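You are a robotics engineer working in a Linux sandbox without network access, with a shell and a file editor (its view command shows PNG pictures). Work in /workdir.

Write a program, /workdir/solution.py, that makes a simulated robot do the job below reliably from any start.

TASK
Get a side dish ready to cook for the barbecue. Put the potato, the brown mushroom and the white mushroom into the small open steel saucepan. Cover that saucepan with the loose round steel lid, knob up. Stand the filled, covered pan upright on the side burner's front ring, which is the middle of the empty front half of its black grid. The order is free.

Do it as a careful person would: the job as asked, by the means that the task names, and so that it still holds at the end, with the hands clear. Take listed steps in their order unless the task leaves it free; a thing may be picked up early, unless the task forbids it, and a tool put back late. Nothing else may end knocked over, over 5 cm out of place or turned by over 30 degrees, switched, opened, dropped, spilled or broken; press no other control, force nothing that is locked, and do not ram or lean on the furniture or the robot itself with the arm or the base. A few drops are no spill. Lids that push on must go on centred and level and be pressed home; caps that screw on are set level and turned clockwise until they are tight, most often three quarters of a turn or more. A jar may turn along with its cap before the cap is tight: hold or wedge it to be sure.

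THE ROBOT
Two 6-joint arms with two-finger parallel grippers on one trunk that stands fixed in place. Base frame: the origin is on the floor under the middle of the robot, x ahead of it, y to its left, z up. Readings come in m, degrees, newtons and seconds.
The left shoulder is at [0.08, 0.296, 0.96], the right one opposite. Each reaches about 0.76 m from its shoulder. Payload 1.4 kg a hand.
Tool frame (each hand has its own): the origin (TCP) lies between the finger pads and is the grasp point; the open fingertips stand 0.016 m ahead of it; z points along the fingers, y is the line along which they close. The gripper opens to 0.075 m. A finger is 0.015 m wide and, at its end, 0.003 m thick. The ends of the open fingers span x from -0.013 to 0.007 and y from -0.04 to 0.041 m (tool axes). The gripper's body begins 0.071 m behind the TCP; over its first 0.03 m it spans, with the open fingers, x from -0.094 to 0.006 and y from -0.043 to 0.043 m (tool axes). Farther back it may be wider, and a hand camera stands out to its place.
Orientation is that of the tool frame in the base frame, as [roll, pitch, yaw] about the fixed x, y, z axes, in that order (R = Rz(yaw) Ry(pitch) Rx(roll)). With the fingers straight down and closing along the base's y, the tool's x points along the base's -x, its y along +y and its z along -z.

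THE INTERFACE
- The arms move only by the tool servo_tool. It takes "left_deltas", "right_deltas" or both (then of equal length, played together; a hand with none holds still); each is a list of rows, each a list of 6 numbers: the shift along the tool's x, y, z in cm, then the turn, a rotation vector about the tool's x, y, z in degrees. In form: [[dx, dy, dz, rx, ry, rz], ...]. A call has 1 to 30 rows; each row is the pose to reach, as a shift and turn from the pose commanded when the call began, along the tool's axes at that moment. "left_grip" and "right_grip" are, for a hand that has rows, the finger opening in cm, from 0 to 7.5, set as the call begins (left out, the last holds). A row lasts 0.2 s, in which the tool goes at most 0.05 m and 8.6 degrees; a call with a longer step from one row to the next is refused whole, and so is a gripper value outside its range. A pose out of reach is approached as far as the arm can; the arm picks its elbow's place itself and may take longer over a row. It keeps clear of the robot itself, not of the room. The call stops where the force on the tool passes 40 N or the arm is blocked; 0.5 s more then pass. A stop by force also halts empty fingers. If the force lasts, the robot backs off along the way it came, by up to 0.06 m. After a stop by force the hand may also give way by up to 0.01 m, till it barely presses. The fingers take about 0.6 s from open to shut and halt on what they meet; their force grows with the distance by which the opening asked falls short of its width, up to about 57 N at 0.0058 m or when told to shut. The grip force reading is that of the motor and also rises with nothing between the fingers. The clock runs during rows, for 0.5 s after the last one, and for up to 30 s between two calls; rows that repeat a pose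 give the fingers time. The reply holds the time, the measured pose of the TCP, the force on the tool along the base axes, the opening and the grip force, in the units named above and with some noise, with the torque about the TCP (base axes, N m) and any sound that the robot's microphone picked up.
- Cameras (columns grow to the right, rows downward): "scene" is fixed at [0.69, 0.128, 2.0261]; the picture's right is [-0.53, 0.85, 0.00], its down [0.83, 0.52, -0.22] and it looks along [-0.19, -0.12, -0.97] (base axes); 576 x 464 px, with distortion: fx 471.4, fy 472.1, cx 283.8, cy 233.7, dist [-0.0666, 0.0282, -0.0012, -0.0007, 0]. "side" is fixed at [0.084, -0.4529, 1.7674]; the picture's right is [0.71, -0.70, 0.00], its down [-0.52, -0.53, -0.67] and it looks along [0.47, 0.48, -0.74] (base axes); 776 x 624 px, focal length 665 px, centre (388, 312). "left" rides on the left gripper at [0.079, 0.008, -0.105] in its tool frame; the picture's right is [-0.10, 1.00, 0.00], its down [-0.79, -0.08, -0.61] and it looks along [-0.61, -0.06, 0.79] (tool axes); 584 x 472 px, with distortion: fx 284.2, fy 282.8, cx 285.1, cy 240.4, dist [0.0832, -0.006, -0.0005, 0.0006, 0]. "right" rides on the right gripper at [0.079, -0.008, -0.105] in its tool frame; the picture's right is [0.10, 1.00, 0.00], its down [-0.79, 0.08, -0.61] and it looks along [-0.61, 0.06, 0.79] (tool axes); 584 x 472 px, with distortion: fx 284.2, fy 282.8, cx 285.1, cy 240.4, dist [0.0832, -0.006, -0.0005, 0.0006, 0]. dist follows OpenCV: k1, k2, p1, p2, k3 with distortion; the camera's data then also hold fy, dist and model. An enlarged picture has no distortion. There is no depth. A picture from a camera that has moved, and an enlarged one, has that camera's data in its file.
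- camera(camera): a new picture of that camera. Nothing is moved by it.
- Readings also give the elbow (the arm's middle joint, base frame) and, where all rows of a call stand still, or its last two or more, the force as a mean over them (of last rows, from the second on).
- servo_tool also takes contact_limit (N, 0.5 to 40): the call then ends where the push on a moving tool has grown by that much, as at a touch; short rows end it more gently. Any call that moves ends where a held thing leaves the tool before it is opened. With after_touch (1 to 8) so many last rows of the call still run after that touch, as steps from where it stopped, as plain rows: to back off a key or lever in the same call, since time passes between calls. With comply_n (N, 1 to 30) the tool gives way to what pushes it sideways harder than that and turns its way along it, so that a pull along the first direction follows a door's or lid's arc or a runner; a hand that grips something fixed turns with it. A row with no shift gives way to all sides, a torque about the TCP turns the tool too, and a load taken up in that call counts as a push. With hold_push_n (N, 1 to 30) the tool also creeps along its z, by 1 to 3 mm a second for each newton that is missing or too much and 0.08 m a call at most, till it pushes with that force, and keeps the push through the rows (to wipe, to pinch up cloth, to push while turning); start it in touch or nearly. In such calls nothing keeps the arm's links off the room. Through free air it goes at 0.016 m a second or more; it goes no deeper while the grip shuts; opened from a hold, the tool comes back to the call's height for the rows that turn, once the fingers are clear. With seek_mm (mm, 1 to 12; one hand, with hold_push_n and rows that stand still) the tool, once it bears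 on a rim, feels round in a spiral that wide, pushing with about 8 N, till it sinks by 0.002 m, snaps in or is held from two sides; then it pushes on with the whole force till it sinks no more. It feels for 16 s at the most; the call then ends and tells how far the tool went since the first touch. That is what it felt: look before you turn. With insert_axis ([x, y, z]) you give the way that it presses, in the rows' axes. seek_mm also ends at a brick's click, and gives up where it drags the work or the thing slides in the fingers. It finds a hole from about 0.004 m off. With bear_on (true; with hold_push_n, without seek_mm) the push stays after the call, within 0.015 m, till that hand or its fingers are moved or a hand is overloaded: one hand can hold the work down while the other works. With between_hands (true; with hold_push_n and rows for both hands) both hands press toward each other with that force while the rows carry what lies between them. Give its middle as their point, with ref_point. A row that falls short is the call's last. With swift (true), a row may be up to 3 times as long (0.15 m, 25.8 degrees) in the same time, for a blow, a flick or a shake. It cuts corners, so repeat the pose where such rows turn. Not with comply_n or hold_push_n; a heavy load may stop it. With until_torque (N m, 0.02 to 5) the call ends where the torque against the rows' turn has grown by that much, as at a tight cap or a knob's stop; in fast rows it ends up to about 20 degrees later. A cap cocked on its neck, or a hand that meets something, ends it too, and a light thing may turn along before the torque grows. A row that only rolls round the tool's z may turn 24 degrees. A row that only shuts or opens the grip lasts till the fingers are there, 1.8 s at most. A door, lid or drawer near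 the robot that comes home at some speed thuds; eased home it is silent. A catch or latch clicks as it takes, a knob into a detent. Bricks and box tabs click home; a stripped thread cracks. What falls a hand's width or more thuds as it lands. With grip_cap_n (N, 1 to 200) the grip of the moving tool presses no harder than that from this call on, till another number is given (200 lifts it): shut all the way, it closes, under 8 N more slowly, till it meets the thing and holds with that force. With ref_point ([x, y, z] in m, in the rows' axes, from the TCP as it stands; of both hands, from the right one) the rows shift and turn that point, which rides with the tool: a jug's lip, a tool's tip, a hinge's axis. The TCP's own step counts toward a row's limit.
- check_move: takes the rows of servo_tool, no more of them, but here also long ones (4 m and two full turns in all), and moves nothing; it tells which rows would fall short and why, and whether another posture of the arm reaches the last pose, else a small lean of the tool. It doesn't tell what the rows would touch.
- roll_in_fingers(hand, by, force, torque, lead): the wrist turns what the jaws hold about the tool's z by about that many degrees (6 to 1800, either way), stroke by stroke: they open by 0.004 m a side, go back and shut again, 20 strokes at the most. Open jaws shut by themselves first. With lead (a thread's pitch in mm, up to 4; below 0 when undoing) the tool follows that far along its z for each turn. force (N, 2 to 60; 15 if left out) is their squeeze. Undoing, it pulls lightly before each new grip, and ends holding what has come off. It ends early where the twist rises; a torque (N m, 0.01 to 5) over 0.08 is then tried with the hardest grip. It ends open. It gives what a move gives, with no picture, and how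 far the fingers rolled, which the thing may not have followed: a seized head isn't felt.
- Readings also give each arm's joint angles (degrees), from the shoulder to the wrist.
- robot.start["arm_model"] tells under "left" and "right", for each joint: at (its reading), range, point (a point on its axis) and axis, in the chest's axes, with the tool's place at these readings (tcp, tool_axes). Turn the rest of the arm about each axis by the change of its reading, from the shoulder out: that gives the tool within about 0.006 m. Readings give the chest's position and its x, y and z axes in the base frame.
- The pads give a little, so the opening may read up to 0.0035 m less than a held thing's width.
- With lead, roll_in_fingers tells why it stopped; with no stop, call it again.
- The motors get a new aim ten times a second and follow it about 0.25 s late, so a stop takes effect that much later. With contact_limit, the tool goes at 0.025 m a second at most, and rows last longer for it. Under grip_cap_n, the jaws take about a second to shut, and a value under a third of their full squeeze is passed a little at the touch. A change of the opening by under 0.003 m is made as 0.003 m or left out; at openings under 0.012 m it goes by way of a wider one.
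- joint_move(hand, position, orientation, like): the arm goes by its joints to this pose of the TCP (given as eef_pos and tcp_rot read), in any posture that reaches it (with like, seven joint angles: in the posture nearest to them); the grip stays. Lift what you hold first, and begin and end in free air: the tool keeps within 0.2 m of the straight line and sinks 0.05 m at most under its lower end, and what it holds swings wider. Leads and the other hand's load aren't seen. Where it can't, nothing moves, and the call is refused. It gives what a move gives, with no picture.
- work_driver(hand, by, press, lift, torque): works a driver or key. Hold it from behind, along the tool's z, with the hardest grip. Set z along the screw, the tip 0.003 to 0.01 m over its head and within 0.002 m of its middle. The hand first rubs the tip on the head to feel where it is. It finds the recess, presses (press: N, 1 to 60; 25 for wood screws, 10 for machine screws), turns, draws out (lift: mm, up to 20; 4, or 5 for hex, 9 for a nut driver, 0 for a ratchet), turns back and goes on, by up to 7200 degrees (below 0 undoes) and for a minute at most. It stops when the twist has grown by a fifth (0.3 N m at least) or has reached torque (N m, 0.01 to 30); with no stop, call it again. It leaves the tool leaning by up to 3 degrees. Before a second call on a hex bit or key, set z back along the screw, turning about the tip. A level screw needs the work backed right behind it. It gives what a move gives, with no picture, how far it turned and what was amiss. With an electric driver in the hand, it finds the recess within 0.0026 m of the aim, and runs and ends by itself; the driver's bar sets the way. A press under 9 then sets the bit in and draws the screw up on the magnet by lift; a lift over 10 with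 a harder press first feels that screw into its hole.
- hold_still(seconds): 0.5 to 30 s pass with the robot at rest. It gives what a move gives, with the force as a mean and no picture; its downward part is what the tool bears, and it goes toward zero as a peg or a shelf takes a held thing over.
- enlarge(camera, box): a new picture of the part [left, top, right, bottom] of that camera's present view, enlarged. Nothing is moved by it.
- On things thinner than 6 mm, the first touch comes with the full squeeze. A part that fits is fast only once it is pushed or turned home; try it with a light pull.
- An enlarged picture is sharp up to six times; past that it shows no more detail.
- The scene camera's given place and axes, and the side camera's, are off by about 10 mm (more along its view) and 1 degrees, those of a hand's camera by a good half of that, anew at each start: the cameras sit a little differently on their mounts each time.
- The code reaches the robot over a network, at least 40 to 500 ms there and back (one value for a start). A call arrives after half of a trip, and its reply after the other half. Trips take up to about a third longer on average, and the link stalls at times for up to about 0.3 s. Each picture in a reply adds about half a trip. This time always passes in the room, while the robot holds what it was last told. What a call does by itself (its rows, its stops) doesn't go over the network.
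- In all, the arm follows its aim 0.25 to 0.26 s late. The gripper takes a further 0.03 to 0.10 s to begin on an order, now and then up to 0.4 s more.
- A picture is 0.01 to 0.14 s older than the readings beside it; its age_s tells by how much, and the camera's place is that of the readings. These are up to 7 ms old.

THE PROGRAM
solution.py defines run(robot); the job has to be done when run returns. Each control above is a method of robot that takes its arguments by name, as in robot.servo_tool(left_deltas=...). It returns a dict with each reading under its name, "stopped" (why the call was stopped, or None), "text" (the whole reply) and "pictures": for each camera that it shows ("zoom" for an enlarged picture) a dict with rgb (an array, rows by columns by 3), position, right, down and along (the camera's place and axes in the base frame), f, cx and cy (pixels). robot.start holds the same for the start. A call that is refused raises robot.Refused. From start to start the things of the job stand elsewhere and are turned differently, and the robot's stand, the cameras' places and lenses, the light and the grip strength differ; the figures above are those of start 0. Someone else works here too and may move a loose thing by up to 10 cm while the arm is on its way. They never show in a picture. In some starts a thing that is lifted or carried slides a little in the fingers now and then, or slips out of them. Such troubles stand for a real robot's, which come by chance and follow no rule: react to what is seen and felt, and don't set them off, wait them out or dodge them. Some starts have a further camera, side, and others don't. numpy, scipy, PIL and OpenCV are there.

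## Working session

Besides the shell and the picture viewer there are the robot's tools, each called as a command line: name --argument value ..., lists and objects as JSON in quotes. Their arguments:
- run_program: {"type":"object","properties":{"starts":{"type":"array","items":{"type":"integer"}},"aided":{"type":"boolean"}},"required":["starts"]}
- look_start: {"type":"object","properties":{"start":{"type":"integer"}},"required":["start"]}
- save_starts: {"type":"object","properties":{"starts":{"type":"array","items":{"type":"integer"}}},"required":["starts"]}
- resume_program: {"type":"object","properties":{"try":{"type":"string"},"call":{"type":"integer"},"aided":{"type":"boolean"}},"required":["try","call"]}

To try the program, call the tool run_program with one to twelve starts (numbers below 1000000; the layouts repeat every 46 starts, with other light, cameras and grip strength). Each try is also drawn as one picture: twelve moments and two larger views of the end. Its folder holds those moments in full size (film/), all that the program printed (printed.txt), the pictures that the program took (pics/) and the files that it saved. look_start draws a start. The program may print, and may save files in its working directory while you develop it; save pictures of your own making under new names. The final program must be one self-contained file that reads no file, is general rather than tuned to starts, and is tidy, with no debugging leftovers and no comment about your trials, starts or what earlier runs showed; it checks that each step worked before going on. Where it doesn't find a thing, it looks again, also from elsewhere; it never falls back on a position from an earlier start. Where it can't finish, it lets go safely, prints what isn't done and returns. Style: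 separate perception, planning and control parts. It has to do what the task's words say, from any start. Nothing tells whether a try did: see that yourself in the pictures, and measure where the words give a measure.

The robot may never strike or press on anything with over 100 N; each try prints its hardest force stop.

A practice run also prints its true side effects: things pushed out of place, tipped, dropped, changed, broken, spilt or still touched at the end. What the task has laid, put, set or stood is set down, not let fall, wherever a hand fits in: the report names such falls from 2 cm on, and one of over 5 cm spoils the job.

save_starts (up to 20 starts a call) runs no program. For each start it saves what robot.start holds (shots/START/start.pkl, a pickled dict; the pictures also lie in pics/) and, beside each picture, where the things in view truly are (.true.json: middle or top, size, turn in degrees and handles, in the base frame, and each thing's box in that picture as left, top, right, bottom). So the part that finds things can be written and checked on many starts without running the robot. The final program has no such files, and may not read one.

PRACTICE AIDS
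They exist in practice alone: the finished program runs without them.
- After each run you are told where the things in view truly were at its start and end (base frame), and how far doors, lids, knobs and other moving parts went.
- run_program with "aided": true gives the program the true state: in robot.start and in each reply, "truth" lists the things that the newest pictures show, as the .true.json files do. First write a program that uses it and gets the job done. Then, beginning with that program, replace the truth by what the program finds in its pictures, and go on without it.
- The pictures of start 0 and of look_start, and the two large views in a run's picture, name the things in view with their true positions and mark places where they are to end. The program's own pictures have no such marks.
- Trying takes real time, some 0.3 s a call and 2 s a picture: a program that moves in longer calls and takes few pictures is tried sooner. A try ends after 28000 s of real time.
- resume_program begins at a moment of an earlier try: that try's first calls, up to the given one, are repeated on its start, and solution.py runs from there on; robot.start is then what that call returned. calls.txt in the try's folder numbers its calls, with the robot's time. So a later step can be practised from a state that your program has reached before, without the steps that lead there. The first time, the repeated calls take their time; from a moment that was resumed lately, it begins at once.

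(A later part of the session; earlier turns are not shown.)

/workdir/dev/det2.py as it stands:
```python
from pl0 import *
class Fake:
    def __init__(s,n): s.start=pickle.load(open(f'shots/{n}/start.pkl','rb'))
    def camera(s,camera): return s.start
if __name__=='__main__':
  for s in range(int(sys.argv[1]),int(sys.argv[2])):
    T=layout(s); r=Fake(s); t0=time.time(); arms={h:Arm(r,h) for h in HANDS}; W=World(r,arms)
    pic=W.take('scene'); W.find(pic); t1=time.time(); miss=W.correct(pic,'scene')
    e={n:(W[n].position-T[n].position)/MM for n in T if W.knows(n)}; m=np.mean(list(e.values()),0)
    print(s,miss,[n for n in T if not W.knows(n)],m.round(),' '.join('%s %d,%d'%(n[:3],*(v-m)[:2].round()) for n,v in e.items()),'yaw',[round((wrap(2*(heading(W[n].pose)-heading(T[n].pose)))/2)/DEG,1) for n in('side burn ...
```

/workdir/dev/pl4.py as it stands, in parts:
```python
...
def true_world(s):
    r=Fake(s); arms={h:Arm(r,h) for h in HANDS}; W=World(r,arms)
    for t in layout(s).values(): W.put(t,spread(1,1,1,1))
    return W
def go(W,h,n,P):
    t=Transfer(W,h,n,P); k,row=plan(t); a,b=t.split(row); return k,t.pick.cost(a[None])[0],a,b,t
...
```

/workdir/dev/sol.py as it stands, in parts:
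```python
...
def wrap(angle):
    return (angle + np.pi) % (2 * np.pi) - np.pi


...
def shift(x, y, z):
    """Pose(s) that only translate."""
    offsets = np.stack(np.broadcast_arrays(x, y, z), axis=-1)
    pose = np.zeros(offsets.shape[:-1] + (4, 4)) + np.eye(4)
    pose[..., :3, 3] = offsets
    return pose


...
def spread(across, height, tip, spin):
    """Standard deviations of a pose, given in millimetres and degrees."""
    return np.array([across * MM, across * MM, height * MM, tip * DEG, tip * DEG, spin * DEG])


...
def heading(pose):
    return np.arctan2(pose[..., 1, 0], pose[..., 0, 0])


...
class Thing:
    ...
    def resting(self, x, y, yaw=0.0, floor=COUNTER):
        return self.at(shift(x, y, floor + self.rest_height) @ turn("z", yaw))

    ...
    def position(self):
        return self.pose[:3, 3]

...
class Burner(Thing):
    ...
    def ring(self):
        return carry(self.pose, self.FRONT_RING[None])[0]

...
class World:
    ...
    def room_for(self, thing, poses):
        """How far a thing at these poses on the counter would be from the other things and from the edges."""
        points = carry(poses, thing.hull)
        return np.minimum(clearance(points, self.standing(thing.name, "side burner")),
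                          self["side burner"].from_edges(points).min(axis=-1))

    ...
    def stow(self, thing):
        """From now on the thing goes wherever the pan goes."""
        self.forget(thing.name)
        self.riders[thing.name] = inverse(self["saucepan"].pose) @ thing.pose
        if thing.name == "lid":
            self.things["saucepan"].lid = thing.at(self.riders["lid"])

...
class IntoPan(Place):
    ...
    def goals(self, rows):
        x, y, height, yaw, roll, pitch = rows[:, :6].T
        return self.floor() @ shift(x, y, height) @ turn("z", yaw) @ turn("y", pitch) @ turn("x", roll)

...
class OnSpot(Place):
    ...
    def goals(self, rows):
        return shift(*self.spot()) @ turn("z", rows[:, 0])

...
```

```bash
cd /workdir && cat src/c_vision.py; cat dev/pl5.py; cat dev/wrap.py
```

```text
# ----------------------------------------------------------------------------------------------
# Perception: pictures and outline fitting
# ----------------------------------------------------------------------------------------------

class Picture:
    """A camera picture with two channels that light hardly changes: log brightness and brownness."""
    DIRECTIONS = 24

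    def __init__(self, rgb, pose, focal, centre, distortion=None):
        self.rgb, self.pose, self.focal, self.centre, self.distortion = rgb, pose, focal, centre, distortion
        self.size = np.array(rgb.shape[1::-1])
        smooth = cv2.GaussianBlur(rgb.astype(np.float32), (0, 0), 0.8) + 12
        self.channels = np.dstack([np.log(smooth.mean(axis=2)), np.log(smooth[..., 0] / smooth[..., 2])])
        blurred = cv2.GaussianBlur(self.channels, (0, 0), 1.5)
        self.slopes = [cv2.Sobel(blurred, -1, *axis)[::2, ::2] / 2 for axis in ((1, 0), (0, 1))]
        self.usual_tint = np.median(self.channels[::4, ::4], axis=(0, 1))
        self.hidden = np.zeros(rgb.shape[:2], np.uint8)
        self.edge_maps = {}

    @classmethod
    def from_reply(cls, data):
        pose = shift(*data["position"])
        pose[:3, :3] = Rotation.from_matrix(np.array([data[k] for k in ("right", "down", "along")]).T).as_matrix()
        return cls(np.asarray(data["rgb"]), pose, np.array([data["f"], data.get("fy") or data["f"]]),
                   np.array([data["cx"], data["cy"]]) - 0.5, data.get("dist"))

    def from_above(self, low, high, pitch):
        """The part of the counter between two corners, as this camera would see it if it looked straight down."""
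        x, y = np.meshgrid(np.arange(low[0], high[0], pitch), np.arange(high[1], low[1], -pitch))
        source = self.project(np.dstack([x, y, np.full(x.shape, COUNTER)]))
        eye = self.pose[:3, 3]
        view = Picture(self.sample(self.rgb, source), shift(*eye) @ turn("x", np.pi),
                       np.full(2, (eye[2] - COUNTER) / pitch), np.array([eye[0] - low[0], high[1] - eye[1]]) / pitch)
        view.hidden[~self.shows(source)] = 1
        return view

    def pixels(self, seen):
        """Pixels of points that are given in the camera's frame."""
        flat = np.clip(seen[..., :2] / np.maximum(seen[..., 2:], 1e-3), -2, 2)
        if self.distortion is not None:
            k1, k2, p1, p2, k3 = self.distortion
            x, y = flat[..., 0], flat[..., 1]
            r2 = x * x + y * y
            gain = 1 + r2 * (k1 + r2 * (k2 + r2 * k3))
            flat = np.stack([x * gain + 2 * p1 * x * y + p2 * (r2 + 2 * x * x),
                             y * gain + p1 * (r2 + 2 * y * y) + 2 * p2 * x * y], axis=-1)
        return flat * self.focal + self.centre

    def project(self, points):
        return self.pixels((points - self.pose[:3, 3]) @ self.pose[:3, :3])

    def sample(self, image, pixels):
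        pixels = pixels.astype(np.float32)
        return cv2.remap(image, pixels[..., 0], pixels[..., 1], cv2.INTER_LINEAR, borderMode=cv2.BORDER_REPLICATE)

    def shows(self, pixels):
        inside = np.all((pixels > 3) & (pixels < self.size - 4), axis=-1)
        x, y = np.moveaxis(np.clip(pixels, 0, self.size - 1).astype(int), -1, 0)
        return inside & (self.hidden[y, x] == 0)

    def hide(self, points, margin):
        """Leaves out what lies behind a convex body, or within a margin (m) round it."""
        depth = ((points - self.pose[:3, 3]) @ self.pose[:3, 2]).mean()
        if depth > 2 * margin:
            hull = cv2.convexHull(np.round(self.project(points)).astype(np.int32))
            cv2.fillConvexPoly(self.hidden, hull, 1)
            cv2.polylines(self.hidden, [np.vstack([hull, hull])], True, 1, int(2 * margin * self.focal[0] / depth) + 1)

    def nearest_edges(self, pixels, normals, cues, reach):
        """For each outline point the offset along its normal to the likeliest edge, and a trust in it."""
        offsets = np.arange(-reach - 1, reach + 1.01, 0.5)
        line = pixels[:, None] + normals[:, None] * offsets[:, None]
        tangents = normals[:, None, ::-1] * [1, -1]
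        profiles = np.array([self.sample(self.channels, line + k * tangents) for k in (-2, -1, 0, 1, 2)])
        profile = profiles.mean(axis=0)
        strength = edge_strength(profile[:, 4:] - profile[:, :-4], cues[:, None])
        sideways = 0.5 * (profiles[4] - profiles[0])
        sideways = edge_strength((sideways[:, 3:-1] + sideways[:, 1:-3]) / 2, ANY_EDGE)
        strength *= 1 / (1 + (sideways / (0.3 * strength + 0.005)) ** 4)
        offsets, rows = offsets[2:-2], np.arange(len(pixels))
        peaks = (strength[:, 1:-1] >= strength[:, 2:]) & (strength[:, 1:-1] >= strength[:, :-2])
        merit = peaks * np.sqrt(np.minimum(strength[:, 1:-1], 0.7)) * np.exp(-0.7 * (offsets[1:-1] / reach) ** 2)
        best = np.argmax(merit, axis=1) + 1
        before, peak, after = (strength[rows, best + k] for k in (-1, 0, 1))
        fraction = np.clip((after - before) / (2 * (2 * peak - before - after) + 1e-6), -0.5, 0.5)
        trust = np.clip((peak - 0.025) / 0.08, 0, 1) * (merit.max(axis=1) > 0)
        return offsets[best] + 0.5 * fraction, trust

    def edge_map(self, cue, direction):
        """At every second pixel, how clearly an edge of that kind faces that way, from 0 to 1."""
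        if (cue, direction) not in self.edge_maps:
            angle = 2 * np.pi * direction / self.DIRECTIONS
            (gx, gy), nx, ny = self.slopes, float(np.cos(angle)), float(np.sin(angle))
            across, along = edge_strength(gx * nx + gy * ny, cue), norm(gx * ny - gy * nx)
            clear = np.maximum(across - along, 0) / (across + along + 0.06)
            self.edge_maps[cue, direction] = clear * (self.hidden[::2, ::2] == 0)
        return self.edge_maps[cue, direction]

    def likely_offsets(self, pixels, normals, cues, low, high, count):
        """The few shifts of a whole outline, between two limits, that put most of it onto edges, and their merit."""
        first, size = np.floor(np.asarray(low) / 2).astype(int), (np.subtract(high, low) / 2).astype(int) + 1
        directions = np.round(np.arctan2(normals[:, 1], normals[:, 0]) / (2 * np.pi) * self.DIRECTIONS)
        score = np.zeros(size[::-1], np.float32)
        for (x, y), cue, direction in zip(np.round(pixels / 2).astype(int) + first, cues, directions):
            edges = self.edge_map(int(cue), int(direction) % self.DIRECTIONS)
            part = edges[max(y, 0):max(y + size[1], 0), max(x, 0):max(x + size[0], 0)]
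            score[max(-y, 0):max(-y, 0) + part.shape[0], max(-x, 0):max(-x, 0) + part.shape[1]] += part
        rows, columns = np.nonzero((score >= cv2.dilate(score, np.ones((5, 5)))) & (score > 0.3 * score.max()))
        best = np.argsort(-score[rows, columns])[:count]
        return 2 * (np.column_stack([columns, rows])[best] + first), score[rows, columns][best] / len(pixels)

    def outline(self, thing, rows=None):
        """Pixels, normals and kinds of edge of a thing's outline, or of other rows in its frame."""
        rows = thing.local_outline(thing.to_local(self.pose[:3, 3])) if rows is None else rows
        pixels = self.project(carry(thing.pose, rows[:, :3]))
        return pixels, self.project(carry(thing.pose, rows[:, :3] + MM * rows[:, 3:6])) - pixels, rows[:, 6]

    def tint(self, points):
        """How much brighter and browner than most of the picture it is at some points."""
        inside = self.sample(self.channels, self.project(points)[None])[0]
        return np.median(inside, axis=0) - self.usual_tint


def edge_strength(step, cues):
    """How well a step in both channels, from inside to outside, suits each kind of edge."""
    brighter, browner = step[..., 0], step[..., 1]
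    either = np.hypot(brighter, 1.5 * browner)
    kinds = [either, -1.5 * browner, brighter, -brighter, np.where(brighter < 0, either, 0.2 * either)]
    return np.maximum(np.choose(np.asarray(cues, int), kinds), 0)


class OutlineFit:
    """Gauss-Newton fit of parameters with a Gaussian prior, so that outlines fall on a picture's edges.

    placing(parameters) gives each thing's pose in the camera's frame; screens only hide parts of them.
    """

    def __init__(self, picture, things, placing, covariance, screens=()):
        self.picture, self.things, self.placing = picture, things, placing
        self.mean, self.covariance, self.precision = np.zeros(len(covariance)), covariance, np.linalg.inv(covariance)
        self.screens = [screen.at(inverse(picture.pose) @ screen.pose) for screen in screens]

    def outlines(self, parameters):
        """Each thing's outline in its own frame, without the parts that other things cover."""
        placed = [thing.at(pose) for thing, pose in zip(self.things, self.placing(parameters))]
        outlines = []
        for thing in placed:
            rows = thing.local_outline(thing.to_local(np.zeros(3)))
            points = carry(thing.pose, rows[:, :3])
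            sight = points[:, None] - unit(points)[:, None] * np.arange(0.004, 0.2, 0.004)[:, None]
            free = points[:, 2] > 0.04
            for other in placed + self.screens:
                if other is not thing and not isinstance(other, Burner):
                    free &= clearance(sight, [other]) > 1.5 * MM
            outlines.append(rows[free])
        return outlines

    def pixels(self, parameters, outlines):
        poses = self.placing(parameters)
        return self.picture.pixels(np.vstack([carry(pose, rows[:, :3]) for pose, rows in zip(poses, outlines)]))

    def linearise(self, parameters):
        """Pixels, their normals, edge kinds, owners and the pixels' derivative by the parameters.

        A normal is one pixel long, or as long as the shapes' own error where that appears larger.
        """
        outlines, poses = self.outlines(parameters), self.placing(parameters)
        pixels = self.pixels(parameters, outlines)
        normals = unit(np.vstack([rows[:, 3:6] @ pose[:2, :3].T for pose, rows in zip(poses, outlines)]))
        angles = [thing.roughness / carry(pose, rows[:, :3])[:, 2] for thing, pose, rows in zip(self.things, poses, outlines)]
        normals *= np.clip(self.picture.focal[0] * np.concatenate(angles), 1, 3)[:, None]
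        owners = np.repeat(np.arange(len(outlines)), [len(rows) for rows in outlines])
        slopes = np.stack([(self.pixels(parameters + step, outlines) - pixels) / 1e-5
                           for step in 1e-5 * np.eye(len(parameters))], axis=-1)
        return pixels, normals, np.vstack(outlines)[:, 6], owners, slopes

    def refine(self, parameters, reaches):
        """Returns a score, the fitted parameters, their covariance and each thing's share on edges."""
        for reach in reaches:
            pixels, normals, cues, owners, slopes = self.linearise(parameters)
            if len(pixels) == 0:
                return Fit(0.0, self.mean, self.covariance, np.zeros(len(self.things)), np.zeros(len(self.things)))
            offsets, trust = self.picture.nearest_edges(pixels, normals, cues, reach)
            shown = self.picture.shows(pixels)
            rows, step = np.einsum("nk,nkp->np", normals / norm(normals)[:, None] ** 2, slopes), np.zeros(len(parameters))
            tolerance = 0.4 + reach / 6
            for softness in (3, 2, 1, 1):
                weights = shown * trust / (1 + ((offsets - rows @ step) / (softness * tolerance)) ** 2)
                weights /= (2.5 * tolerance) ** 2
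                precision = self.precision + rows.T * weights @ rows
                pull = rows.T @ (weights * offsets) + self.precision @ (self.mean - parameters)
                step = np.linalg.solve(precision, pull)
            parameters = parameters + step
        agreed = shown * trust * np.exp(-0.5 * ((offsets - rows @ step) / 1.2) ** 2)
        seen = np.bincount(owners, shown, len(self.things))
        surprise = (parameters - self.mean) @ self.precision @ (parameters - self.mean)
        return Fit(agreed.sum() - surprise, parameters, np.linalg.inv(precision), seen,
                   np.bincount(owners, agreed, len(self.things)) / np.maximum(seen, 8))

    def search(self, tries=4, start=None):
        """The best fit from a start (the prior's mean) and from the likeliest shifts of its outlines."""
        starts = [self.mean if start is None else start]
        pixels, normals, cues, _, slopes = self.linearise(starts[0])
        shown = self.picture.shows(pixels)
        if shown.sum() >= 8:
            drift = slopes[shown].mean(axis=0)
            spread = drift @ self.covariance @ drift.T
            reach = int(np.clip(3.5 * np.sqrt(spread.diagonal().max()), 6, 120))
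            gain = self.covariance @ drift.T @ np.linalg.inv(spread + 0.01 * np.eye(2))
            offsets, _ = self.picture.likely_offsets(pixels[shown], normals[shown], cues[shown],
                                                     [-reach] * 2, [reach] * 2, tries)
            starts += [starts[0] + gain @ offset for offset in offsets]
        rough = max((self.refine(start, (10, 8, 6, 4)) for start in starts), key=lambda fit: fit.score)
        return self.refine(rough.parameters, (4, 3, 3))


class Fit:
    def __init__(self, score, parameters, covariance, seen, support):
        self.score, self.parameters, self.covariance = score, parameters, covariance
        self.seen, self.support = seen, support


class Fingers(Thing):
    """The two fingers, as a thing whose outline the hand's own camera can fit."""
    roughness = 0.0

    def __init__(self, opening):
        super().__init__("fingers")
        self.opening = opening

    def local_outline(self, eye):
        return Gripper.finger_outline(self.opening, eye)


def likely_places(view, thing, allowed, count):
    """The places on the counter at which a thing's outline best suits a view from above.

    The lower the camera, the smaller are the tiles over which one outline holds.
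    """
    height = view.pose[2, 3] - COUNTER
    pitch, nearer = np.array([1, -1]) * height / view.focal, 1 - (thing.rest_height + thing.outline_height) / height
    tiles = 1 if height > 0.6 else 10
    reach, found = view.size / (2 * tiles * nearer), []
    for tile, yaw in itertools.product(np.ndindex(tiles, tiles), thing.headings):
        middle = view.pose[:2, 3] + (view.size * (np.array(tile) + 0.5) / tiles - view.centre) * pitch
        pixels, normals, cues = view.outline(thing.resting(*middle, yaw))
        if tiles == 1 or view.shows(pixels).mean() > 0.5:
            offsets, merits = view.likely_offsets(pixels, normals, cues, -reach, reach, 40)
            found += [(merit, middle + offset * pitch * nearer, yaw) for offset, merit in zip(offsets, merits)]
    places = []
    for _, spot, yaw in sorted(found, key=lambda entry: -entry[0]):
        place = thing.resting(*spot, yaw)
        if all(norm(place.position - other.position) > 0.02 for other in places) and allowed(place):
            places.append(place)
            if len(places) == count:
                break
    return places


def on_floor(picture, thing, floor):
    """The thing, moved along the picture's line of sight till it rests on a floor."""
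    sight = thing.position + thing.outline_height * UP - picture.pose[:3, 3]
    point = thing.position + sight * (floor + thing.rest_height - thing.position[2]) / sight[2]
    return thing.resting(*point[:2], heading(thing.pose), floor)


def along_handle(view, pan):
    """How clear the best strip of steel is that leaves a pan, and the pan turned so that it is its handle.

    Steel is brighter or else bluer than what lies on both sides of it.
    """
    line, yaws = line_points(Pan.HANDLE, 6 * MM)[3:-1], np.arange(0, 360, 1.5) * DEG
    strip = (line[:, None] + np.arange(-24, 25, 2)[:, None] * [0, MM, 0]).reshape(-1, 3)
    poses = shift(*pan.position) @ turn("z", yaws)
    steel = view.sample(view.channels, view.project(carry(poses, strip))).reshape(len(yaws), len(line), -1, 2) * [1, -2]
    steel = (steel[:, :-2] + steel[:, 1:-1] + steel[:, 2:]) / 3
    middles = np.minimum(steel[:, :, 4:-8] + steel[:, :, 5:-7], steel[:, :, 7:-5] + steel[:, :, 8:-4]) / 2
    ridges = (middles - np.maximum(steel[:, :, :-12], steel[:, :, 12:])).max(axis=-1)
    merits = np.clip(ridges, -0.1, 0.25).mean(axis=1)
    merits = merits[:, 3:-3].max(axis=1) + 0.2 * merits[:, 6]
    return merits.max(), pan.at(poses[np.argmax(merits)])


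def wall_contrast(view, pan):
    """How much darker an open pan's far wall is than the floor before it, from 0 to 0.3."""
    eye = pan.to_local(view.pose[:3, 3])
    rays = spokes(24, -1.2, 1.2) @ turn("z", np.arctan2(-eye[1], -eye[0]))[:3, :3].T
    rings = np.array([(Pan.BORE - 0.012) * rays, Pan.BORE * rays + 0.55 * Pan.HEIGHT * UP])
    floor, wall = view.sample(view.channels[..., 0], view.project(carry(pan.pose, rings.reshape(-1, 3))).reshape(2, -1, 2))
    return np.clip(floor - wall, 0, 0.3).mean()


def fit_place(picture, thing, screens=()):
    """The share of a thing's outline that lies on edges at best, and the thing at that place."""
    eye = inverse(picture.pose)
    fitter = OutlineFit(picture, [thing], lambda change: [eye @ nudged(thing.pose, change)],
                        np.diag(spread(15, 12, 0.5, 8) ** 2), screens)
    fit = fitter.refine(np.zeros(6), (4, 3, 3))
    fitted = thing.at(nudged(thing.pose, fit.parameters))
    return fit.support[0], on_floor(picture, fitted, thing.position[2] - thing.rest_height)


def rate_place(picture, view, thing, floor, screens):
    """The merit of a likely place and the thing fitted to it; a pan also needs a handle and a dark wall."""
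    if not isinstance(thing, Pan):
        return fit_place(picture, on_floor(picture, thing, floor), screens)
    pan = on_floor(picture, thing, floor)
    for _ in range(2):
        handle, pan = along_handle(view, pan)
        support, pan = fit_place(picture, pan, screens)
    return support + 0.6 * (handle + (0.2 if pan.lid else wall_contrast(view, pan)) - 0.45), pan


def at_front_end(view, burner):
    """The grid, slid by whole bars so that its long bars begin at its front."""
    pitch, eye = burner.CROSS_BARS[1] - burner.CROSS_BARS[0], burner.to_local(view.pose[:3, 3])
    merits = []
    for start in burner.CROSS_BARS[0] + pitch * np.arange(-5, 5):
        rows = burner.long_bar_edges(start + burner.BAR, start + pitch - burner.BAR, eye, 4)
        merits.append(view.likely_offsets(*view.outline(burner, rows), [0, 0], [0, 0], 1)[1].sum())
    step = np.argmax(np.convolve(merits, [1, 1, -1, -1], "valid")) - 3
    return burner.at(burner.pose @ shift(step * pitch, 0, 0))
from pl4 import *
for s in map(int,sys.argv[1:]):
    W=true_world(s); pan=W['saucepan']; t0=time.time()
    for n in ('potato','brown mushroom','white mushroom'): W.stow(W[n].at(shift(*pan.position+.03*UP)))
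    W.stow(W['lid'].at(shift(*pan.position+.086*UP)))
    k,kp,a,b,t=go(W,'left','saucepan',OnRing); T=inverse(pan.pose)@t.pick.poses(a[None])[0][0]
    print(s,'pan',(pan.position[:2]/MM).round(),'y%.0f'%(heading(pan.pose)/DEG),'S %.1f(%.1f)'%(k,kp),(a[:3]/DEG).round(),(a[3:5]/MM).round(),'t%.2f'%a[5],'eps %.1f len %.1f'%(T[1,1]/DEG,T[:3,1]@unit(Pan.HANDLE[1]-Pan.HANDLE[0])/DEG),'goal y%.0f'%(wrap(b[0])/DEG),round(time.time()-t0),flush=True)
"""Logging wrapper for development runs: details go to dbg.txt, fit overlays to look_NNN.jpg."""
import sys,pickle,traceback,time; sys.path.insert(0,'/workdir/dev')
import sol
from util import *
DBG=[None]
def dbg(*a):
    if DBG[0] is None: DBG[0]=open('dbg.txt','w')
    print(len(SPY[0].log)-1,*a,file=DBG[0],flush=True)
def say(*a): dbg(*a); print(len(SPY[0].log)-1,*a)
class Spy:
    def __init__(s,robot): s.r=robot; s.start=robot.start; s.Refused=robot.Refused; s.log=[('start',{},robot.start)]; s.truth={}; s.last=dict(robot.start); s.keep(robot.start)
    def keep(s,o):
        if o.get('truth'): s.truth=o['truth']
    def __getattr__(s,name):
        def call(**k):
            o=getattr(s.r,name)(**k); s.log.append((name,k,o)); s.last.update(o); s.keep(o)
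            if o.get('stopped'): say('STOP',o['stopped'][:110])
            if name=='servo_tool' and 'out of reach' in o['text']: say('REACH',o['text'][o['text'].find('out of reach')-20:][:150])
            for key in o:
                if 'sound' in key or 'heard' in key: say('SOUND',key,o[key])
            return o
        return call
OVER=[True]; SPY=[None]; LAST=[None]; STATES={}
_search=sol.OutlineFit.search
def search(self,*a,**k):
    r=_search(self,*a,**k); LAST[0]=(self,r,overlay(self,r) if OVER[0] else None); return r
sol.OutlineFit.search=search
def overlay(f,r):
    im=(255*(f.picture.rgb[...,::-1]/255.)**.8).astype(np.uint8).copy(); im[f.picture.hidden>0]=(im[f.picture.hidden>0]*.7+[50,0,0]).astype(np.uint8)
    im=dots(f.picture,f.linearise(f.mean)[0],col=(0,0,255),im=im)
    return dots(f.picture,f.linearise(r.parameters)[0],im=im)
def patch(cls,name):
    def deco(f):
        old=getattr(cls,name); setattr(cls,name,lambda *a,**k:f(old,*a,**k))
    return deco
SH={'side burner':'G','saucepan':'S','lid':'L','potato':'P','brown mushroom':'B','white mushroom':'W'}
ints=lambda v:','.join('%d'%x for x in np.round(v))
COUNT={}
@patch(sol.World,'match')
def _(old,self,picture,camera,names,*a,**k):
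    ref=lambda:self.arms[camera].pose if camera!='scene' else self.eye(camera)
    before={n:inverse(ref())@self[n].pose for n in names}; R=ref()[:3,:3]
    out=old(self,picture,camera,names,*a,**k); f,r,im=LAST[0]; n=len(SPY[0].log)-1; COUNT[n]=COUNT.get(n,-1)+1
    if im is not None: cv2.imwrite('look_%03d%s.jpg'%(n,' abcdefghijklmnop'[COUNT[n]].strip()),im if camera=='scene' else im[::-1,::-1])
    dbg('  look',camera[0],' '.join('%s%d/%d(%s)'%(SH[m],s*100,c,ints(R@((inverse(ref())@self[m].pose)[:3,3]-before[m][:3,3])/MM)) for m,s,c in zip(names,r.support,r.seen) if c>5),'WEAK '+''.join(SH[n] for n in out if not out[n]) if not all(out.values()) else '')
    return out
@patch(sol.World,'take')
def _(old,self,*a,**k):
    p=old(self,*a,**k); STATES[len(SPY[0].log)-1]=freeze(self); return p
def freeze(W):
    return dict(things={n:t.pose for n,t in W.things.items()},tumbled=[n for n,t in W.things.items() if isinstance(t,TumbledMushroom)],riders=dict(W.riders),cov=W.belief.covariance.copy(),scene=W.scene.pose,mounts=dict(W.mounts),last=dict(W.last_joints),
                arms={h:{k:v for k,v in vars(a).items() if k!='robot'} for h,a in W.arms.items()})
BASE=make_things(); BALLS={n:t.tumbled() for n,t in BASE.items()}
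def thaw(W,S):
    for n,p in S['things'].items():
        if n in S.get('tumbled',[]): W.things[n]=BALLS[n].at(p)
        else: W.things[n]=BASE[n].at(p)
    W.riders=dict(S['riders']); W.things['saucepan'].lid=W.things['lid'].at(W.riders['lid']) if 'lid' in W.riders else None
    W.belief.covariance=S['cov'].copy(); W.scene.pose=S['scene']; W.mounts=dict(S['mounts']); W.last_joints=dict(S['last'])
    for h,a in W.arms.items(): vars(a).update(S['arms'][h])
def truth_line(W):
    T=SPY[0].truth; out=[]
    if not T: return ''
    pan=[t for t in T if t['name']=='small saucepan']
    if not pan: return ''
    y=pan[0]['yaw']*DEG; c=np.array(pan[0]['centre'])-.093*np.array([np.cos(y),np.sin(y),0]); c[2]=pan[0]['foot_top_z'][0]
    for t in T:
        if t['name'] in('potato','mushroom','small saucepan lid'): out.append('%s %s top%d t%d'%({'potato':'P','mushroom':'M'}.get(t['name'],'L'),ints((t['centre']-c)/MM),round((t['foot_top_z'][1]-c[2])/MM),t['tilt']))
        if t['name']=='front ring': out.append('ring %s'%ints((t['top']-c)/MM))
    return 'pan %s y%d | '%(ints(c/MM),pan[0]['yaw'])+' | '.join(out)
@patch(sol.Job,'survey')
def _(old,self):
    old(self); W=self.world; pan=W['saucepan']
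    dbg('SURVEY est  pan %s y%d | '%(ints(pan.position/MM),heading(pan.pose)/DEG)+' | '.join('%s %s'%(SH[n],ints((W[n].position-pan.position)/MM)) for n in W.things if n not in('saucepan','side burner') and n not in W.unknown()),'| ring',ints((W['side burner'].ring-pan.position)/MM))
    dbg('SURVEY true',truth_line(W))
@patch(sol.Worker,'recover')
def _(old,self):
    dbg('RECOVER'); old(self)
@patch(sol,'fit_place')
def _(old,pic,thing,*a,**k):
    out=old(pic,thing,*a,**k); dbg('   cand',SH[thing.name],'%.2f'%out[0],ints(out[1].position/MM),'y%d'%(heading(out[1].pose)/DEG)); return out
@patch(sol.Job,'best_transfer')
def _(old,self,*a):
    cost,row,t=out=old(self,*a); say('PLAN',t.pick.hand[0],SH[t.pick.name],type(t.place).__name__,'%.0f'%cost); dbg('  row',ints(row[:3]/DEG),ints(row[3:5]/MM),row[5:].round(3)); return out
@patch(sol.Worker,'slide')
def _(old,self,f,row): say('SLIDE',ints(row/DEG),'%.1f'%f.cost(row[None])[0]); old(self,f,row)
@patch(sol.Worker,'let_go')
def _(old,self,level):
    t=self.world[self.arm.load]; dbg('LETGO',SH[t.name],'fall %.0f'%((t.position[2]-level)/MM)); old(self,level)
sol.print=lambda *a:say(*a)
@patch(sol,'replan')
def _(old,f,row):
    out=old(f,row); dbg('  replan %.1f'%out[0]); return out
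@patch(sol,'plan_way')
def _(old,*a,**k):
    out=old(*a,**k); dbg('  way %.1f'%out[0]); return out
@patch(sol.Arm,'set_fingers')
def _(old,self,*a,**k):
    old(self,*a,**k); dbg('  fingers',a,'->',self.opening)
@patch(sol.Arm,'settle')
def _(old,self,pose,*a,**k):
    e0=change_between(self.pose,pose); old(self,pose,*a,**k); dbg('  settle',ints(e0/U6),'->',ints(change_between(self.pose,pose)/U6))
def guarded(robot,body):
    SPY[0]=spy=Spy(robot); t0=time.process_time()
    try: body(spy)
    except Exception: traceback.print_exc(file=sys.stdout)
    finally:
        print('cpu',round(time.process_time()-t0),'clock',spy.last['clock'],'calls',len(spy.log)); pickle.dump(spy.log,open('log.pkl','wb')); pickle.dump(STATES,open('states.pkl','wb'))
def snap(spy,name,cam,point,half=.16):
    pic=Picture.from_reply(spy.start['pictures'][cam]); u=pic.project(np.array([point]))[0]; h=half*pic.focal[0]/norm(point-pic.pose[:3,3])
    box=[int(max(0,u[0]-h)),int(max(0,u[1]-h)),int(min(pic.size[0],u[0]+h)),int(min(pic.size[1],u[1]+h))]
    cv2.imwrite('snap_%03d_%s.jpg'%(len(spy.log),name),spy.enlarge(camera=cam,box=box)['pictures']['zoom']['rgb'][...,::-1])
def resumed(robot,run,call):
    """A job in the state that an earlier run had at its last look up to that call."""
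    L=pickle.load(open('/workdir/runs/%s/log.pkl'%run,'rb')); ST=pickle.load(open('/workdir/runs/%s/states.pkl'%run,'rb'))
    robot.start=L[0][2]; job=Job(robot); thaw(job.world,ST[max(k for k in ST if k<=call)])
    for w in job.workers.values(): w.awake=w.at_rest=True
    for a in job.world.arms.values():
        a.note(robot.hold_still(seconds=.5))
    return job
def true_of(robot,name):
    return np.array([t['centre'] for t in robot.truth if t['name']==name][0])
```

```bash
cd /workdir && cat dev/pl4.py dev/util.py dev/ed.py dev/stub.py && ls shots | wc -l && ls shots | sort -n | tr '\n' ' '
```

```text
from det2 import *
def true_world(s):
    r=Fake(s); arms={h:Arm(r,h) for h in HANDS}; W=World(r,arms)
    for t in layout(s).values(): W.put(t,spread(1,1,1,1))
    return W
def go(W,h,n,P):
    t=Transfer(W,h,n,P); k,row=plan(t); a,b=t.split(row); return k,t.pick.cost(a[None])[0],a,b,t
if __name__=='__main__':
  for s in map(int,sys.argv[1:]):
    W=true_world(s); t0=time.time(); out=[]; pan=W['saucepan']
    rr=lambda n,h='right':norm(W[n].position[:2]-ARM_BASE[h][:2])
    k,kp,a,b,t=go(W,'right','potato',PotatoIntoPan); g=t.place.goals(b[None])[0]
    if k>5:
        k0,d0=k,b[2]; k,kp,a,b,t=go(W,'right','potato',OnCounter); g=t.place.goals(b[None])[0]; out.append('P %.0f drop %.0f TURN %.0f(%.0f) by %s'%(k0,d0/MM,k,kp,((g[:2,3]-W['potato'].position[:2])/MM).round())); W.put(W['potato'].at(g),spread(1,1,1,1))
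        k,kp,a,b,t=go(W,'right','potato',PotatoIntoPan); g=t.place.goals(b[None])[0]
    out.append('P r%.2f %.0f(%.0f) drop %.0f aside %.0f'%(rr('potato'),k,kp,b[2]/MM,-(inverse(g)@t.place.floor())[1,3]/MM)); W.stow(W['potato'].resting(*g[:2,3],heading(g),COUNTER+.003))
    for n in ('brown mushroom','white mushroom'):
        R=[go(W,h,n,MushroomIntoPan) for h in HANDS]; k,kp,a,b,t=min(R,key=lambda r:r[0]); g=t.place.goals(b[None])[0]
        rest=t.place.rest_level(g)
        out.append('%s L%.0f R%.0f drop %.0f top %.0f'%(n[0],R[0][0],R[1][0],(g[2,3]-rest)/MM,(rest+.023-COUNTER)/MM)); W.put(W[n].tumbled().at(shift(*g[:2,3],rest)),spread(1,1,1,1)); W.stow_vegetables()
    k,kp,a,b,t=go(W,'right','lid',OnPan); out.append('L r%.3f %.0f(%.0f) %s'%(rr('lid'),k,kp,(a[:3]/DEG).round()))
    if k>4: f=Slide(W,'right'); k,row=plan(f); out.append('slide %.1f %s'%(k,(row/DEG).round()))
    W.stow(W['lid'].at(shift(*pan.position+.086*UP)))
    k,kp,a,b,t=go(W,'left','saucepan',OnRing); out.append('S %.0f(%.0f) y%.0f'%(k,kp,wrap(b[0])/DEG))
    print(s,' | '.join(out),round(time.time()-t0),flush=True)
import sys,pickle; sys.path.insert(0,'/workdir/dev')
from sol import *
from montage import montage
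np.set_printoptions(precision=2,suppress=True,linewidth=170)
U6=np.r_[[MM]*3,[DEG]*3]
def rd(d,h):
    T=shift(*d[h+'_eef_pos']); T[:3,:3]=Rotation.from_euler('xyz',d[h+'_tcp_rot'],degrees=True).as_matrix(); return T
def true_things(T):
    W=make_things(); out={}; ms=[t for t in T if t['name']=='mushroom']
    for t in T:
        n=t['name']
        if n=='potato': out[n]=W[n].resting(*t['centre'][:2],t['yaw']*DEG)
        if n=='small saucepan lid': out['lid']=W['lid'].resting(*t['centre'][:2])
        if n=='small saucepan':
            y=t['yaw']*DEG; out['saucepan']=W['saucepan'].resting(t['centre'][0]-.093*np.cos(y),t['centre'][1]-.093*np.sin(y),y)
        if n=='front ring':
            y=(t['yaw']+90)*DEG; c=t['top']-turn('z',y)[:3,:3]@[-.1747,-.010,0]; out['side burner']=W['side burner'].resting(*c[:2],y)
    ms.sort(key=lambda t:t['centre'][0])
    for t,n in zip(ms,['brown mushroom','white mushroom']): out[n]=W[n].resting(*t['centre'][:2])
    return out
def dots(pic,px,gamma=1.0,col=(0,255,0),im=None):
    if im is None: im=(255*(pic.rgb[...,::-1]/255.)**gamma).astype(np.uint8).copy()
    for u in px:
        if np.abs(u).max()<3000: cv2.circle(im,(int(round(u[0])),int(round(u[1]))),1,col,-1)
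    return im
def sub(f,a,b,n=1):
    f='/workdir/src/'+{'a':'a_geometry','b':'b_shapes','c':'c_vision','d':'d_world','e':'e_planning','f':'f_control','g':'g_job'}[f]+'.py'
    s=open(f).read(); assert s.count(a)==n,(f,a,s.count(a))
    open(f,'w').write(s.replace(a,b))
import sys; sys.path.insert(0,'/workdir/dev')
from wrap import *
def run(robot): guarded(robot,sol.run)
136
0 1 2 3 4 5 6 7 8 9 10 11 12 13 14 15 16 17 18 19 20 21 22 23 24 25 26 27 28 29 30 31 32 33 34 35 46 47 48 49 50 51 52 53 54 55 56 57 58 59 60 65 68 69 71 72 92 93 94 95 96 97 98 99 100 101 102 103 104 105 106 107 108 109 110 111 112 113 114 115 116 117 118 119 120 121 122 123 124 125 126 127 138 139 140 141 142 143 144 145 146 147 148 149 150 151 152 153 154 155 156 157 158 159 160 161 162 163 164 165 166 167 168 169 170 171 172 173 184 185 186 187 188 189 190 191 
```

```bash
cd /workdir && cat dev/det10.py /tmp/a.py dev/det7.py; cat dev/carries.py
```

```text
"""Pan candidates in saved starts and in logged overviews: support, handle, wall for the true and the false ones."""
from det2 import *
import sol,os,glob,multiprocessing as mp
from wrap import thaw
import wrap as WR
for cls,n in ((sol.World,'match'),(sol.World,'take')): pass
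cv2.setNumThreads(1)
class Rep:
    def __init__(s,start,reply): s.start=start; s.reply=reply
    def camera(s,camera): return s.reply
def true_pan(T):
    t=[t for t in T if t['name']=='small saucepan']
    if not t or t[0]['tilt']>2: return None
    t=t[0]; y=t['yaw']*DEG; return np.r_[np.array(t['centre'][:2])-.093*np.array([np.cos(y),np.sin(y)]),y]
def samples(key):
    if isinstance(key,int):
        r=Fake(key); W=World(r,{h:Arm(r,h) for h in HANDS}); p=layout(key)['saucepan']; yield str(key),W,np.r_[p.position[:2],heading(p.pose)]
    else:
        L=pickle.load(open(key+'/log.pkl','rb')); ST=pickle.load(open(key+'/states.pkl','rb')); seen=set()
        for k in sorted(ST):
            if L[k][0]=='camera' and L[k][1]['camera']=='scene' and not any(a['load'] for a in ST[k]['arms'].values()):
                tp=true_pan(L[k][2].get('truth',[])); sig=(len(ST[k]['riders']),tp is not None and tp[1]>.2,ST[k]['things']['lid'] is not None and ST[k]['things']['lid'][2,3]>.98)
                if tp is None or sig in seen or sig[0] in(0,2) or sig[2]: continue
                seen.add(sig); r=Rep(L[0][2],L[k][2]); W=World(r,{h:Arm(r,h) for h in HANDS}); thaw(W,ST[k]); W.forget('saucepan')
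                yield '%s:%d:r%d'%(key[5:].replace('start',''),k,sig[0]),W,tp
def one(key):
    out=[]
    for name,W,tp in samples(key):
        C=[]; ah=PLAIN['along_handle']; fp=PLAIN['fit_place']; last={}
        def ah2(v,p): o=ah(v,p); last['h']=o[0]; last['v']=v; return o
        def fp2(pic,t,*a):
            o=fp(pic,t,*a)
            last['n']=last.get('n',0)+isinstance(t,Pan)
            if isinstance(t,Pan) and last['n']%2==0: C.append((norm(o[1].position[:2]-tp[:2])<.06,abs(wrap(heading(o[1].pose)-tp[2]))/DEG,o[0],last['h'],wall_contrast(last['v'],o[1]),o[1].position[2]>.93))
            return o
        sol.along_handle=ah2; sol.fit_place=fp2
        pic=PLAIN['take'](W,'scene'); W.find(pic)
        ok=W.knows('saucepan') and norm(W['saucepan'].position[:2]-tp[:2])<.06 and abs(wrap(heading(W['saucepan'].pose)-tp[2]))<8*DEG
        out.append((name,ok,C,W.unknown()))
    return out
import importlib.util
spec=importlib.util.spec_from_file_location('plain','/workdir/dev/sol.py')
PLAIN={'along_handle':sol.along_handle,'fit_place':sol.fit_place.__closure__[1].cell_contents,'take':sol.World.take.__closure__[1].cell_contents}
if __name__=='__main__':
    keys=sorted(int(d) for d in os.listdir('shots'))+[r for r in sorted(glob.glob('runs/05[457]_*')) if r[-2:]!='58']
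    R=[x for o in mp.Pool(2).imap(one,keys) for x in o]; pickle.dump(R,open('/tmp/det10.pkl','wb'))
    print(len(R),'bad:',[(n,u) for n,ok,C,u in R if not ok or u])
import pickle,numpy as np
R=pickle.load(open('/tmp/det10.pkl','rb'))
pc=lambda v:np.round(np.percentile(v,[0,2,10,50,90,98,100]),2)
for label,sel in (('empty',lambda n:':' not in n),('filled',lambda n:n[-2:] in('r1','r3')),('lid',lambda n:n[-2:]=='r4')):
    T=np.array([max([c for c in C if c[0]],key=lambda c:c[2]) for n,ok,C,u in R if sel(n) and any(c[0] for c in C)]); F=np.array([c for n,ok,C,u in R if sel(n) for c in C if not c[0]])
    print(label,len(T),sum(sel(r[0]) for r in R),'yawerr',pc(T[:,1]))
    for k,nm in ((2,'sup'),(3,'handle'),(4,'wall')): print('  ',nm,'true',pc(T[:,k]),'false',pc(F[:,k]))
    for w in (0,.5,1): m=lambda X:X[:,2]+X[:,3]+w*X[:,4]; print('   sum',w,'true',pc(m(T)),'false',pc(m(F)))
for n,ok,C,u in R:
    if not ok: print(n,np.round(C,2).tolist())
"""First-survey detection on the saved start pictures: lists every start where a thing is missed or misplaced."""
from det2 import *
import sol,os,multiprocessing as mp
cv2.setNumThreads(1)
def one(s):
    T=layout(s%46); r=Fake(s); arms={h:Arm(r,h) for h in HANDS}; W=World(r,arms)
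    pic=W.take('scene'); W.find(pic); out=[]
    for n in T:
        vis=pic.shows(pic.outline(T[n])[0]).mean()
        if not W.knows(n): out.append('%s missed(v%d)'%(n[:3],100*vis))
        elif norm(W[n].spot-T[n].spot)>.05: out.append('%s WRONG(v%d)'%(n[:3],100*vis))
        elif n=='saucepan' and abs(wrap(heading(W[n].pose)-heading(T[n].pose)))>8*DEG: out.append('pan YAW')
    return s,out
if __name__=='__main__':
    S=sorted(int(d) for d in os.listdir('/workdir/shots'))
    for s,out in mp.Pool(2).imap(one,S):
        if out: print(s,' '.join(out),end=' | ')
    print(len(S))
import sys,pickle,glob,re; sys.path.insert(0,'/workdir/dev')
from sol import *
def rot(o,h): return Rotation.from_euler('xyz',o[h+'_tcp_rot'],degrees=True).as_matrix()
for r in sys.argv[1:]:
    try: L=pickle.load(open(r+'/log.pkl','rb')); D=open(r+'/dbg.txt').read().split('\n')
    except Exception: continue
    ST=pickle.load(open(r+'/states.pkl','rb'))
    for i,l in enumerate(D):
        if 'OnRing' in l and 'PLAN' in l:
            c=int(l.split()[0]); h={'l':'left','r':'right'}[l.split()[2]]; row=D[i+1].split()[2]
            g=[k for k in range(c,len(L)) if L[k][0]=='servo_tool' and L[k][1].get(h+'_grip')==0]
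            if not g: continue
            g=g[0]; m=[k for k in range(g+1,len(L)) if L[k][0]=='servo_tool'][0]
            T=lambda k:[t for t in L[k][2].get('truth',[]) if t['name']=='small saucepan']
            if not T(g) or not T(m): continue
            a,b=T(g)[0],T(m)[0]
            dR=rot(L[m][2],h)@rot(L[g][2],h).T; dy=np.degrees(np.arctan2(dR[1,0],dR[0,0]))
            k=min(k for k in ST if k>m); A=ST[k]['arms'][h]; tool=inverse(A['grip'])
            later=[T(k)[0]['tilt'] for k in range(m,min(m+14,len(L))) if T(k)]
            print(r[5:].replace('start',''),h[0],row,'w%.1f>%.1f f%.0f'%(L[g][2][h+'_gripper_width']*1e3,L[m][2][h+'_gripper_width']*1e3,L[m][2][h+'_grip_force']),'turn %.0f slipyaw %.0f'%(dy,(b['yaw']-a['yaw']-dy+180)%360-180),'tilt',later[0],max(later),'foot',round(b['foot_top_z'][0]*1e3-948),'tcp',np.round(tool[:3,3]*1e3).astype(int),'y',tool[:3,1].round(2),'off',np.round(A['offsets']/DEG).astype(int))
```

```bash
cd /workdir && cat > dev/pl6.py <<'EOF'
from pl4 import *
def one(s):
    W=true_world(s); pan=W['saucepan']; t0=time.time()
    for n in ('potato','brown mushroom','white mushroom'): W.stow(W[n].at(shift(*pan.position+.03*UP)))
    Pan.weight=7.8
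    k,kp,a,b,t=go(W,'left','saucepan',OnRing); g=t.place.goals(b[None])[0]
    out='%d pan %s y%.0f lid %s ring %s G y%.0f | S %.1f(%.1f) %s goal y%.0f'%(s,(pan.position[:2]/MM).round(),heading(pan.pose)/DEG,(W['lid'].position[:2]/MM).round(),(W['side burner'].ring[:2]/MM).round(),heading(W['side burner'].pose)/DEG,k,kp,(a[:3]/DEG).round(),wrap(b[0])/DEG)
    W.things['saucepan']=pan.at(g)
    R=[go(W,h,'lid',OnPan) for h in HANDS]
    out+=' | direct L %.0f(%.0f) R %.0f(%.0f)'%(R[0][0],R[0][1],R[1][0],R[1][1])
    W.put(W['lid'].resting(.58,-.02),spread(1,1,1,1)); k,kp,a,b,t=go(W,'left','lid',OnPan)
    out+=' | relay room %.0f L %.1f(%.1f) %s'%(W.room_for(W['lid'],W['lid'].pose)/MM,k,kp,(a[:3]/DEG).round())
    return out
if __name__=='__main__':
    import multiprocessing as mp
    for o in mp.Pool(2).imap(one,map(int,sys.argv[1:])): print(o,flush=True)
EOF
OMP_NUM_THREADS=1 timeout 560 python3 dev/pl6.py $(seq 0 35)
```

```text
0 pan [532. -63.] y-167 lid [ 663. -380.] ring [530. 300.] G y13 | S 0.5(0.1) [-63.  83.  64.] goal y-90 | direct L 721(718) R 131(97) | relay room 41 L 0.6(0.6) [ 6. 53. -0.]
1 pan [532. -71.] y148 lid [ 529. -397.] ring [786. 187.] G y-32 | S 2.8(0.6) [-103.   82. -115.] goal y-175 | direct L 389(384) R 744(102) | relay room -1 L 71.4(68.8) [-15.  81.  19.]
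2 pan [532.   8.] y-167 lid [ 667. -237.] ring [530. 371.] G y13 | S 0.1(0.1) [ -50.   77. -113.] goal y-153 | direct L 248(245) R 396(101) | relay room 25 L 0.6(0.6) [-12.  53.   0.]
3 pan [603.   8.] y-167 lid [ 769. -256.] ring [601. 371.] G y13 | S 0.2(0.2) [ -47.   75. -112.] goal y-165 | direct L 683(679) R 656(104) | relay room -44 L 0.6(0.6) [-9. 53. -0.]
4 pan [532.   8.] y-167 lid [ 679. -290.] ring [530. 371.] G y13 | S 0.6(0.1) [-61.  82.  64.] goal y-82 | direct L 459(456) R 399(102) | relay room 25 L 0.6(0.6) [-16.  53.  -0.]
5 pan [568.  43.] y-167 lid [ 703. -253.] ring [565. 406.] G y13 | S 0.8(0.1) [-62.  83.  64.] goal y-68 | direct L 425(423) R 692(101) | relay room -17 L 0.6(0.6) [-2. 53.  0.]
6 pan [497. -28.] y-167 lid [ 680. -330.] ring [495. 336.] G y13 | S 0.5(0.1) [-61.  82.  64.] goal y-90 | direct L 599(596) R 187(92) | relay room 60 L 0.6(0.6) [-6. 53.  0.]
7 pan [497. -28.] y-167 lid [ 672. -320.] ring [495. 336.] G y13 | S 0.5(0.1) [-61.  82.  64.] goal y-90 | direct L 537(534) R 177(93) | relay room 60 L 0.6(0.6) [-6. 53.  0.]
8 pan [568. -99.] y-167 lid [ 745. -331.] ring [565. 265.] G y13 | S 0.6(0.1) [-62.  82.  64.] goal y-87 | direct L 834(831) R 113(94) | relay room 14 L 1.6(1.6) [16. 57. -3.]
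9 pan [497. -28.] y-167 lid [ 669. -369.] ring [495. 336.] G y13 | S 0.4(0.4) [ -54.   79. -113.] goal y-157 | direct L 701(698) R 167(97) | relay room 60 L 0.6(0.6) [-3. 53.  0.]
10 pan [568. -28.] y-167 lid [ 707. -358.] ring [565. 336.] G y13 | S 0.6(0.4) [ -59.   80. -117.] goal y-146 | direct L 791(789) R 365(96) | relay room -1 L 0.6(0.6) [-30.  53.   0.]
11 pan [603. -63.] y-167 lid [ 714. -348.] ring [601. 300.] G y13 | S 0.7(0.3) [ -58.   80. -115.] goal y-156 | direct L 781(777) R 325(103) | relay room -28 L 0.6(0.6) [-7. 53. -0.]
12 pan [497. -28.] y-167 lid [ 647. -322.] ring [495. 336.] G y13 | S 0.5(0.5) [ -52.   77. -113.] goal y-152 | direct L 460(457) R 168(97) | relay room 60 L 0.6(0.6) [-4. 53. -0.]
13 pan [532. -63.] y-167 lid [ 764. -327.] ring [530. 300.] G y13 | S 0.5(0.5) [ -55.   79. -115.] goal y-166 | direct L 892(889) R 133(96) | relay room 41 L 0.6(0.6) [-30.  53.  -0.]
14 pan [568.  43.] y-167 lid [ 764. -255.] ring [565. 406.] G y13 | S 0.1(0.1) [ -45.   74. -113.] goal y-163 | direct L 660(657) R 705(94) | relay room -17 L 0.6(0.6) [-25.  53.  -0.]
15 pan [532. -63.] y-167 lid [ 660. -440.] ring [530. 300.] G y13 | S 0.6(0.1) [-63.  84.  63.] goal y-86 | direct L 942(939) R 111(103) | relay room 41 L 0.6(0.6) [ 6. 53.  0.]
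16 pan [497. -28.] y-167 lid [ 651. -329.] ring [495. 336.] G y13 | S 0.6(0.1) [-66.  85.  63.] goal y-85 | direct L 498(495) R 170(98) | relay room 60 L 0.6(0.6) [-9. 54.  0.]
17 pan [532.   8.] y-167 lid [ 668. -267.] ring [530. 371.] G y13 | S 0.3(0.3) [ -45.   75. -112.] goal y-160 | direct L 346(343) R 408(98) | relay room 25 L 0.6(0.6) [-26.  53.   0.]
18 pan [568. -28.] y-167 lid [ 756. -213.] ring [565. 336.] G y13 | S 0.6(0.5) [ -54.   79. -113.] goal y-156 | direct L 505(502) R 357(98) | relay room -1 L 0.6(0.6) [-14.  54.   0.]
19 pan [603. -63.] y-167 lid [ 792. -287.] ring [601. 300.] G y13 | S 0.7(0.1) [-63.  83.  64.] goal y-76 | direct L 869(866) R 345(94) | relay room -28 L 0.6(0.6) [-19.  53.   0.]
20 pan [497. -28.] y-167 lid [ 716. -313.] ring [495. 336.] G y13 | S 0.5(0.1) [-61.  82.  63.] goal y-90 | direct L 667(664) R 173(95) | relay room 60 L 0.6(0.6) [-19.  53.   0.]
21 pan [568.  43.] y-167 lid [ 760. -251.] ring [565. 406.] G y13 | S 0.3(0.2) [ -46.   76. -113.] goal y-162 | direct L 632(629) R 701(103) | relay room -17 L 0.6(0.6) [-12.  53.   0.]
22 pan [568. -28.] y-167 lid [ 780. -207.] ring [565. 336.] G y13 | S 0.2(0.2) [ -55.   79. -115.] goal y-166 | direct L 583(580) R 358(100) | relay room -1 L 0.6(0.6) [-34.  54.   0.]
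23 pan [603. -63.] y-167 lid [ 805. -349.] ring [601. 300.] G y13 | S 0.5(0.4) [ -61.   82. -115.] goal y-153 | direct L 1125(1122) R 339(96) | relay room -28 L 0.6(0.6) [-9. 53. -0.]
24 pan [568. -99.] y-167 lid [ 773. -271.] ring [565. 265.] G y13 | S 0.6(0.1) [-64.  83.  63.] goal y-84 | direct L 744(741) R 113(95) | relay room 14 L 0.6(0.6) [ 9. 55. -0.]
25 pan [568. -28.] y-167 lid [ 768. -317.] ring [565. 336.] G y13 | S 0.4(0.3) [ -53.   78. -115.] goal y-159 | direct L 873(870) R 364(100) | relay room -1 L 0.6(0.6) [-11.  53.   0.]
26 pan [568. 114.] y-167 lid [ 761. -250.] ring [565. 477.] G y13 | S 0.2(0.2) [ -51.   78. -115.] goal y-151 | direct L 634(631) R 1106(100) | relay room -33 L 0.6(0.6) [ 1. 53.  0.]
27 pan [497. -28.] y-167 lid [ 622. -309.] ring [495. 336.] G y13 | S 0.6(0.1) [-63.  83.  63.] goal y-82 | direct L 333(330) R 168(97) | relay room 60 L 0.6(0.6) [-16.  53.   0.]
28 pan [497. -28.] y-167 lid [ 624. -300.] ring [495. 336.] G y13 | S 0.5(0.1) [-61.  82.  64.] goal y-90 | direct L 309(306) R 172(91) | relay room 60 L 0.6(0.6) [-9. 53.  0.]
29 pan [568. -28.] y-167 lid [ 671. -359.] ring [565. 336.] G y13 | S 0.7(0.1) [-61.  82.  64.] goal y-79 | direct L 671(668) R 323(111) | relay room -1 L 0.6(0.6) [-18.  53.   0.]
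30 pan [532.   8.] y-167 lid [ 743. -303.] ring [530. 371.] G y13 | S 0.2(0.2) [ -49.   77. -114.] goal y-154 | direct L 733(730) R 401(99) | relay room 25 L 0.6(0.6) [-3. 53.  0.]
31 pan [497. -28.] y-167 lid [ 665. -294.] ring [495. 336.] G y13 | S 0.5(0.1) [-62.  83.  63.] goal y-88 | direct L 424(421) R 173(93) | relay room 60 L 0.6(0.6) [-9. 54. -0.]
32 pan [532. -71.] y148 lid [ 520. -366.] ring [786. 187.] G y-32 | S 4.6(0.6) [ -97.   77. -115.] goal y-176 | direct L 245(243) R 742(95) | relay room -1 L 71.5(68.8) [-10.  81.  19.]
33 pan [568. -99.] y-167 lid [ 730. -358.] ring [565. 265.] G y13 | S 0.7(0.2) [-62.  82.  63.] goal y-86 | direct L 874(870) R 115(93) | relay room 14 L 1.2(1.2) [14. 56. -3.]
34 pan [568. 114.] y-167 lid [ 767. -199.] ring [565. 477.] G y13 | S 0.1(0.0) [ -47.   76. -113.] goal y-155 | direct L 508(505) R 1119(94) | relay room -33 L 0.6(0.6) [-3. 53.  0.]
35 pan [568.  43.] y-167 lid [ 783. -283.] ring [565. 406.] G y13 | S 0.1(0.0) [ -49.   77. -114.] goal y-165 | direct L 822(817) R 695(99) | relay room -17 L 0.6(0.6) [-14.  53.   0.]
```

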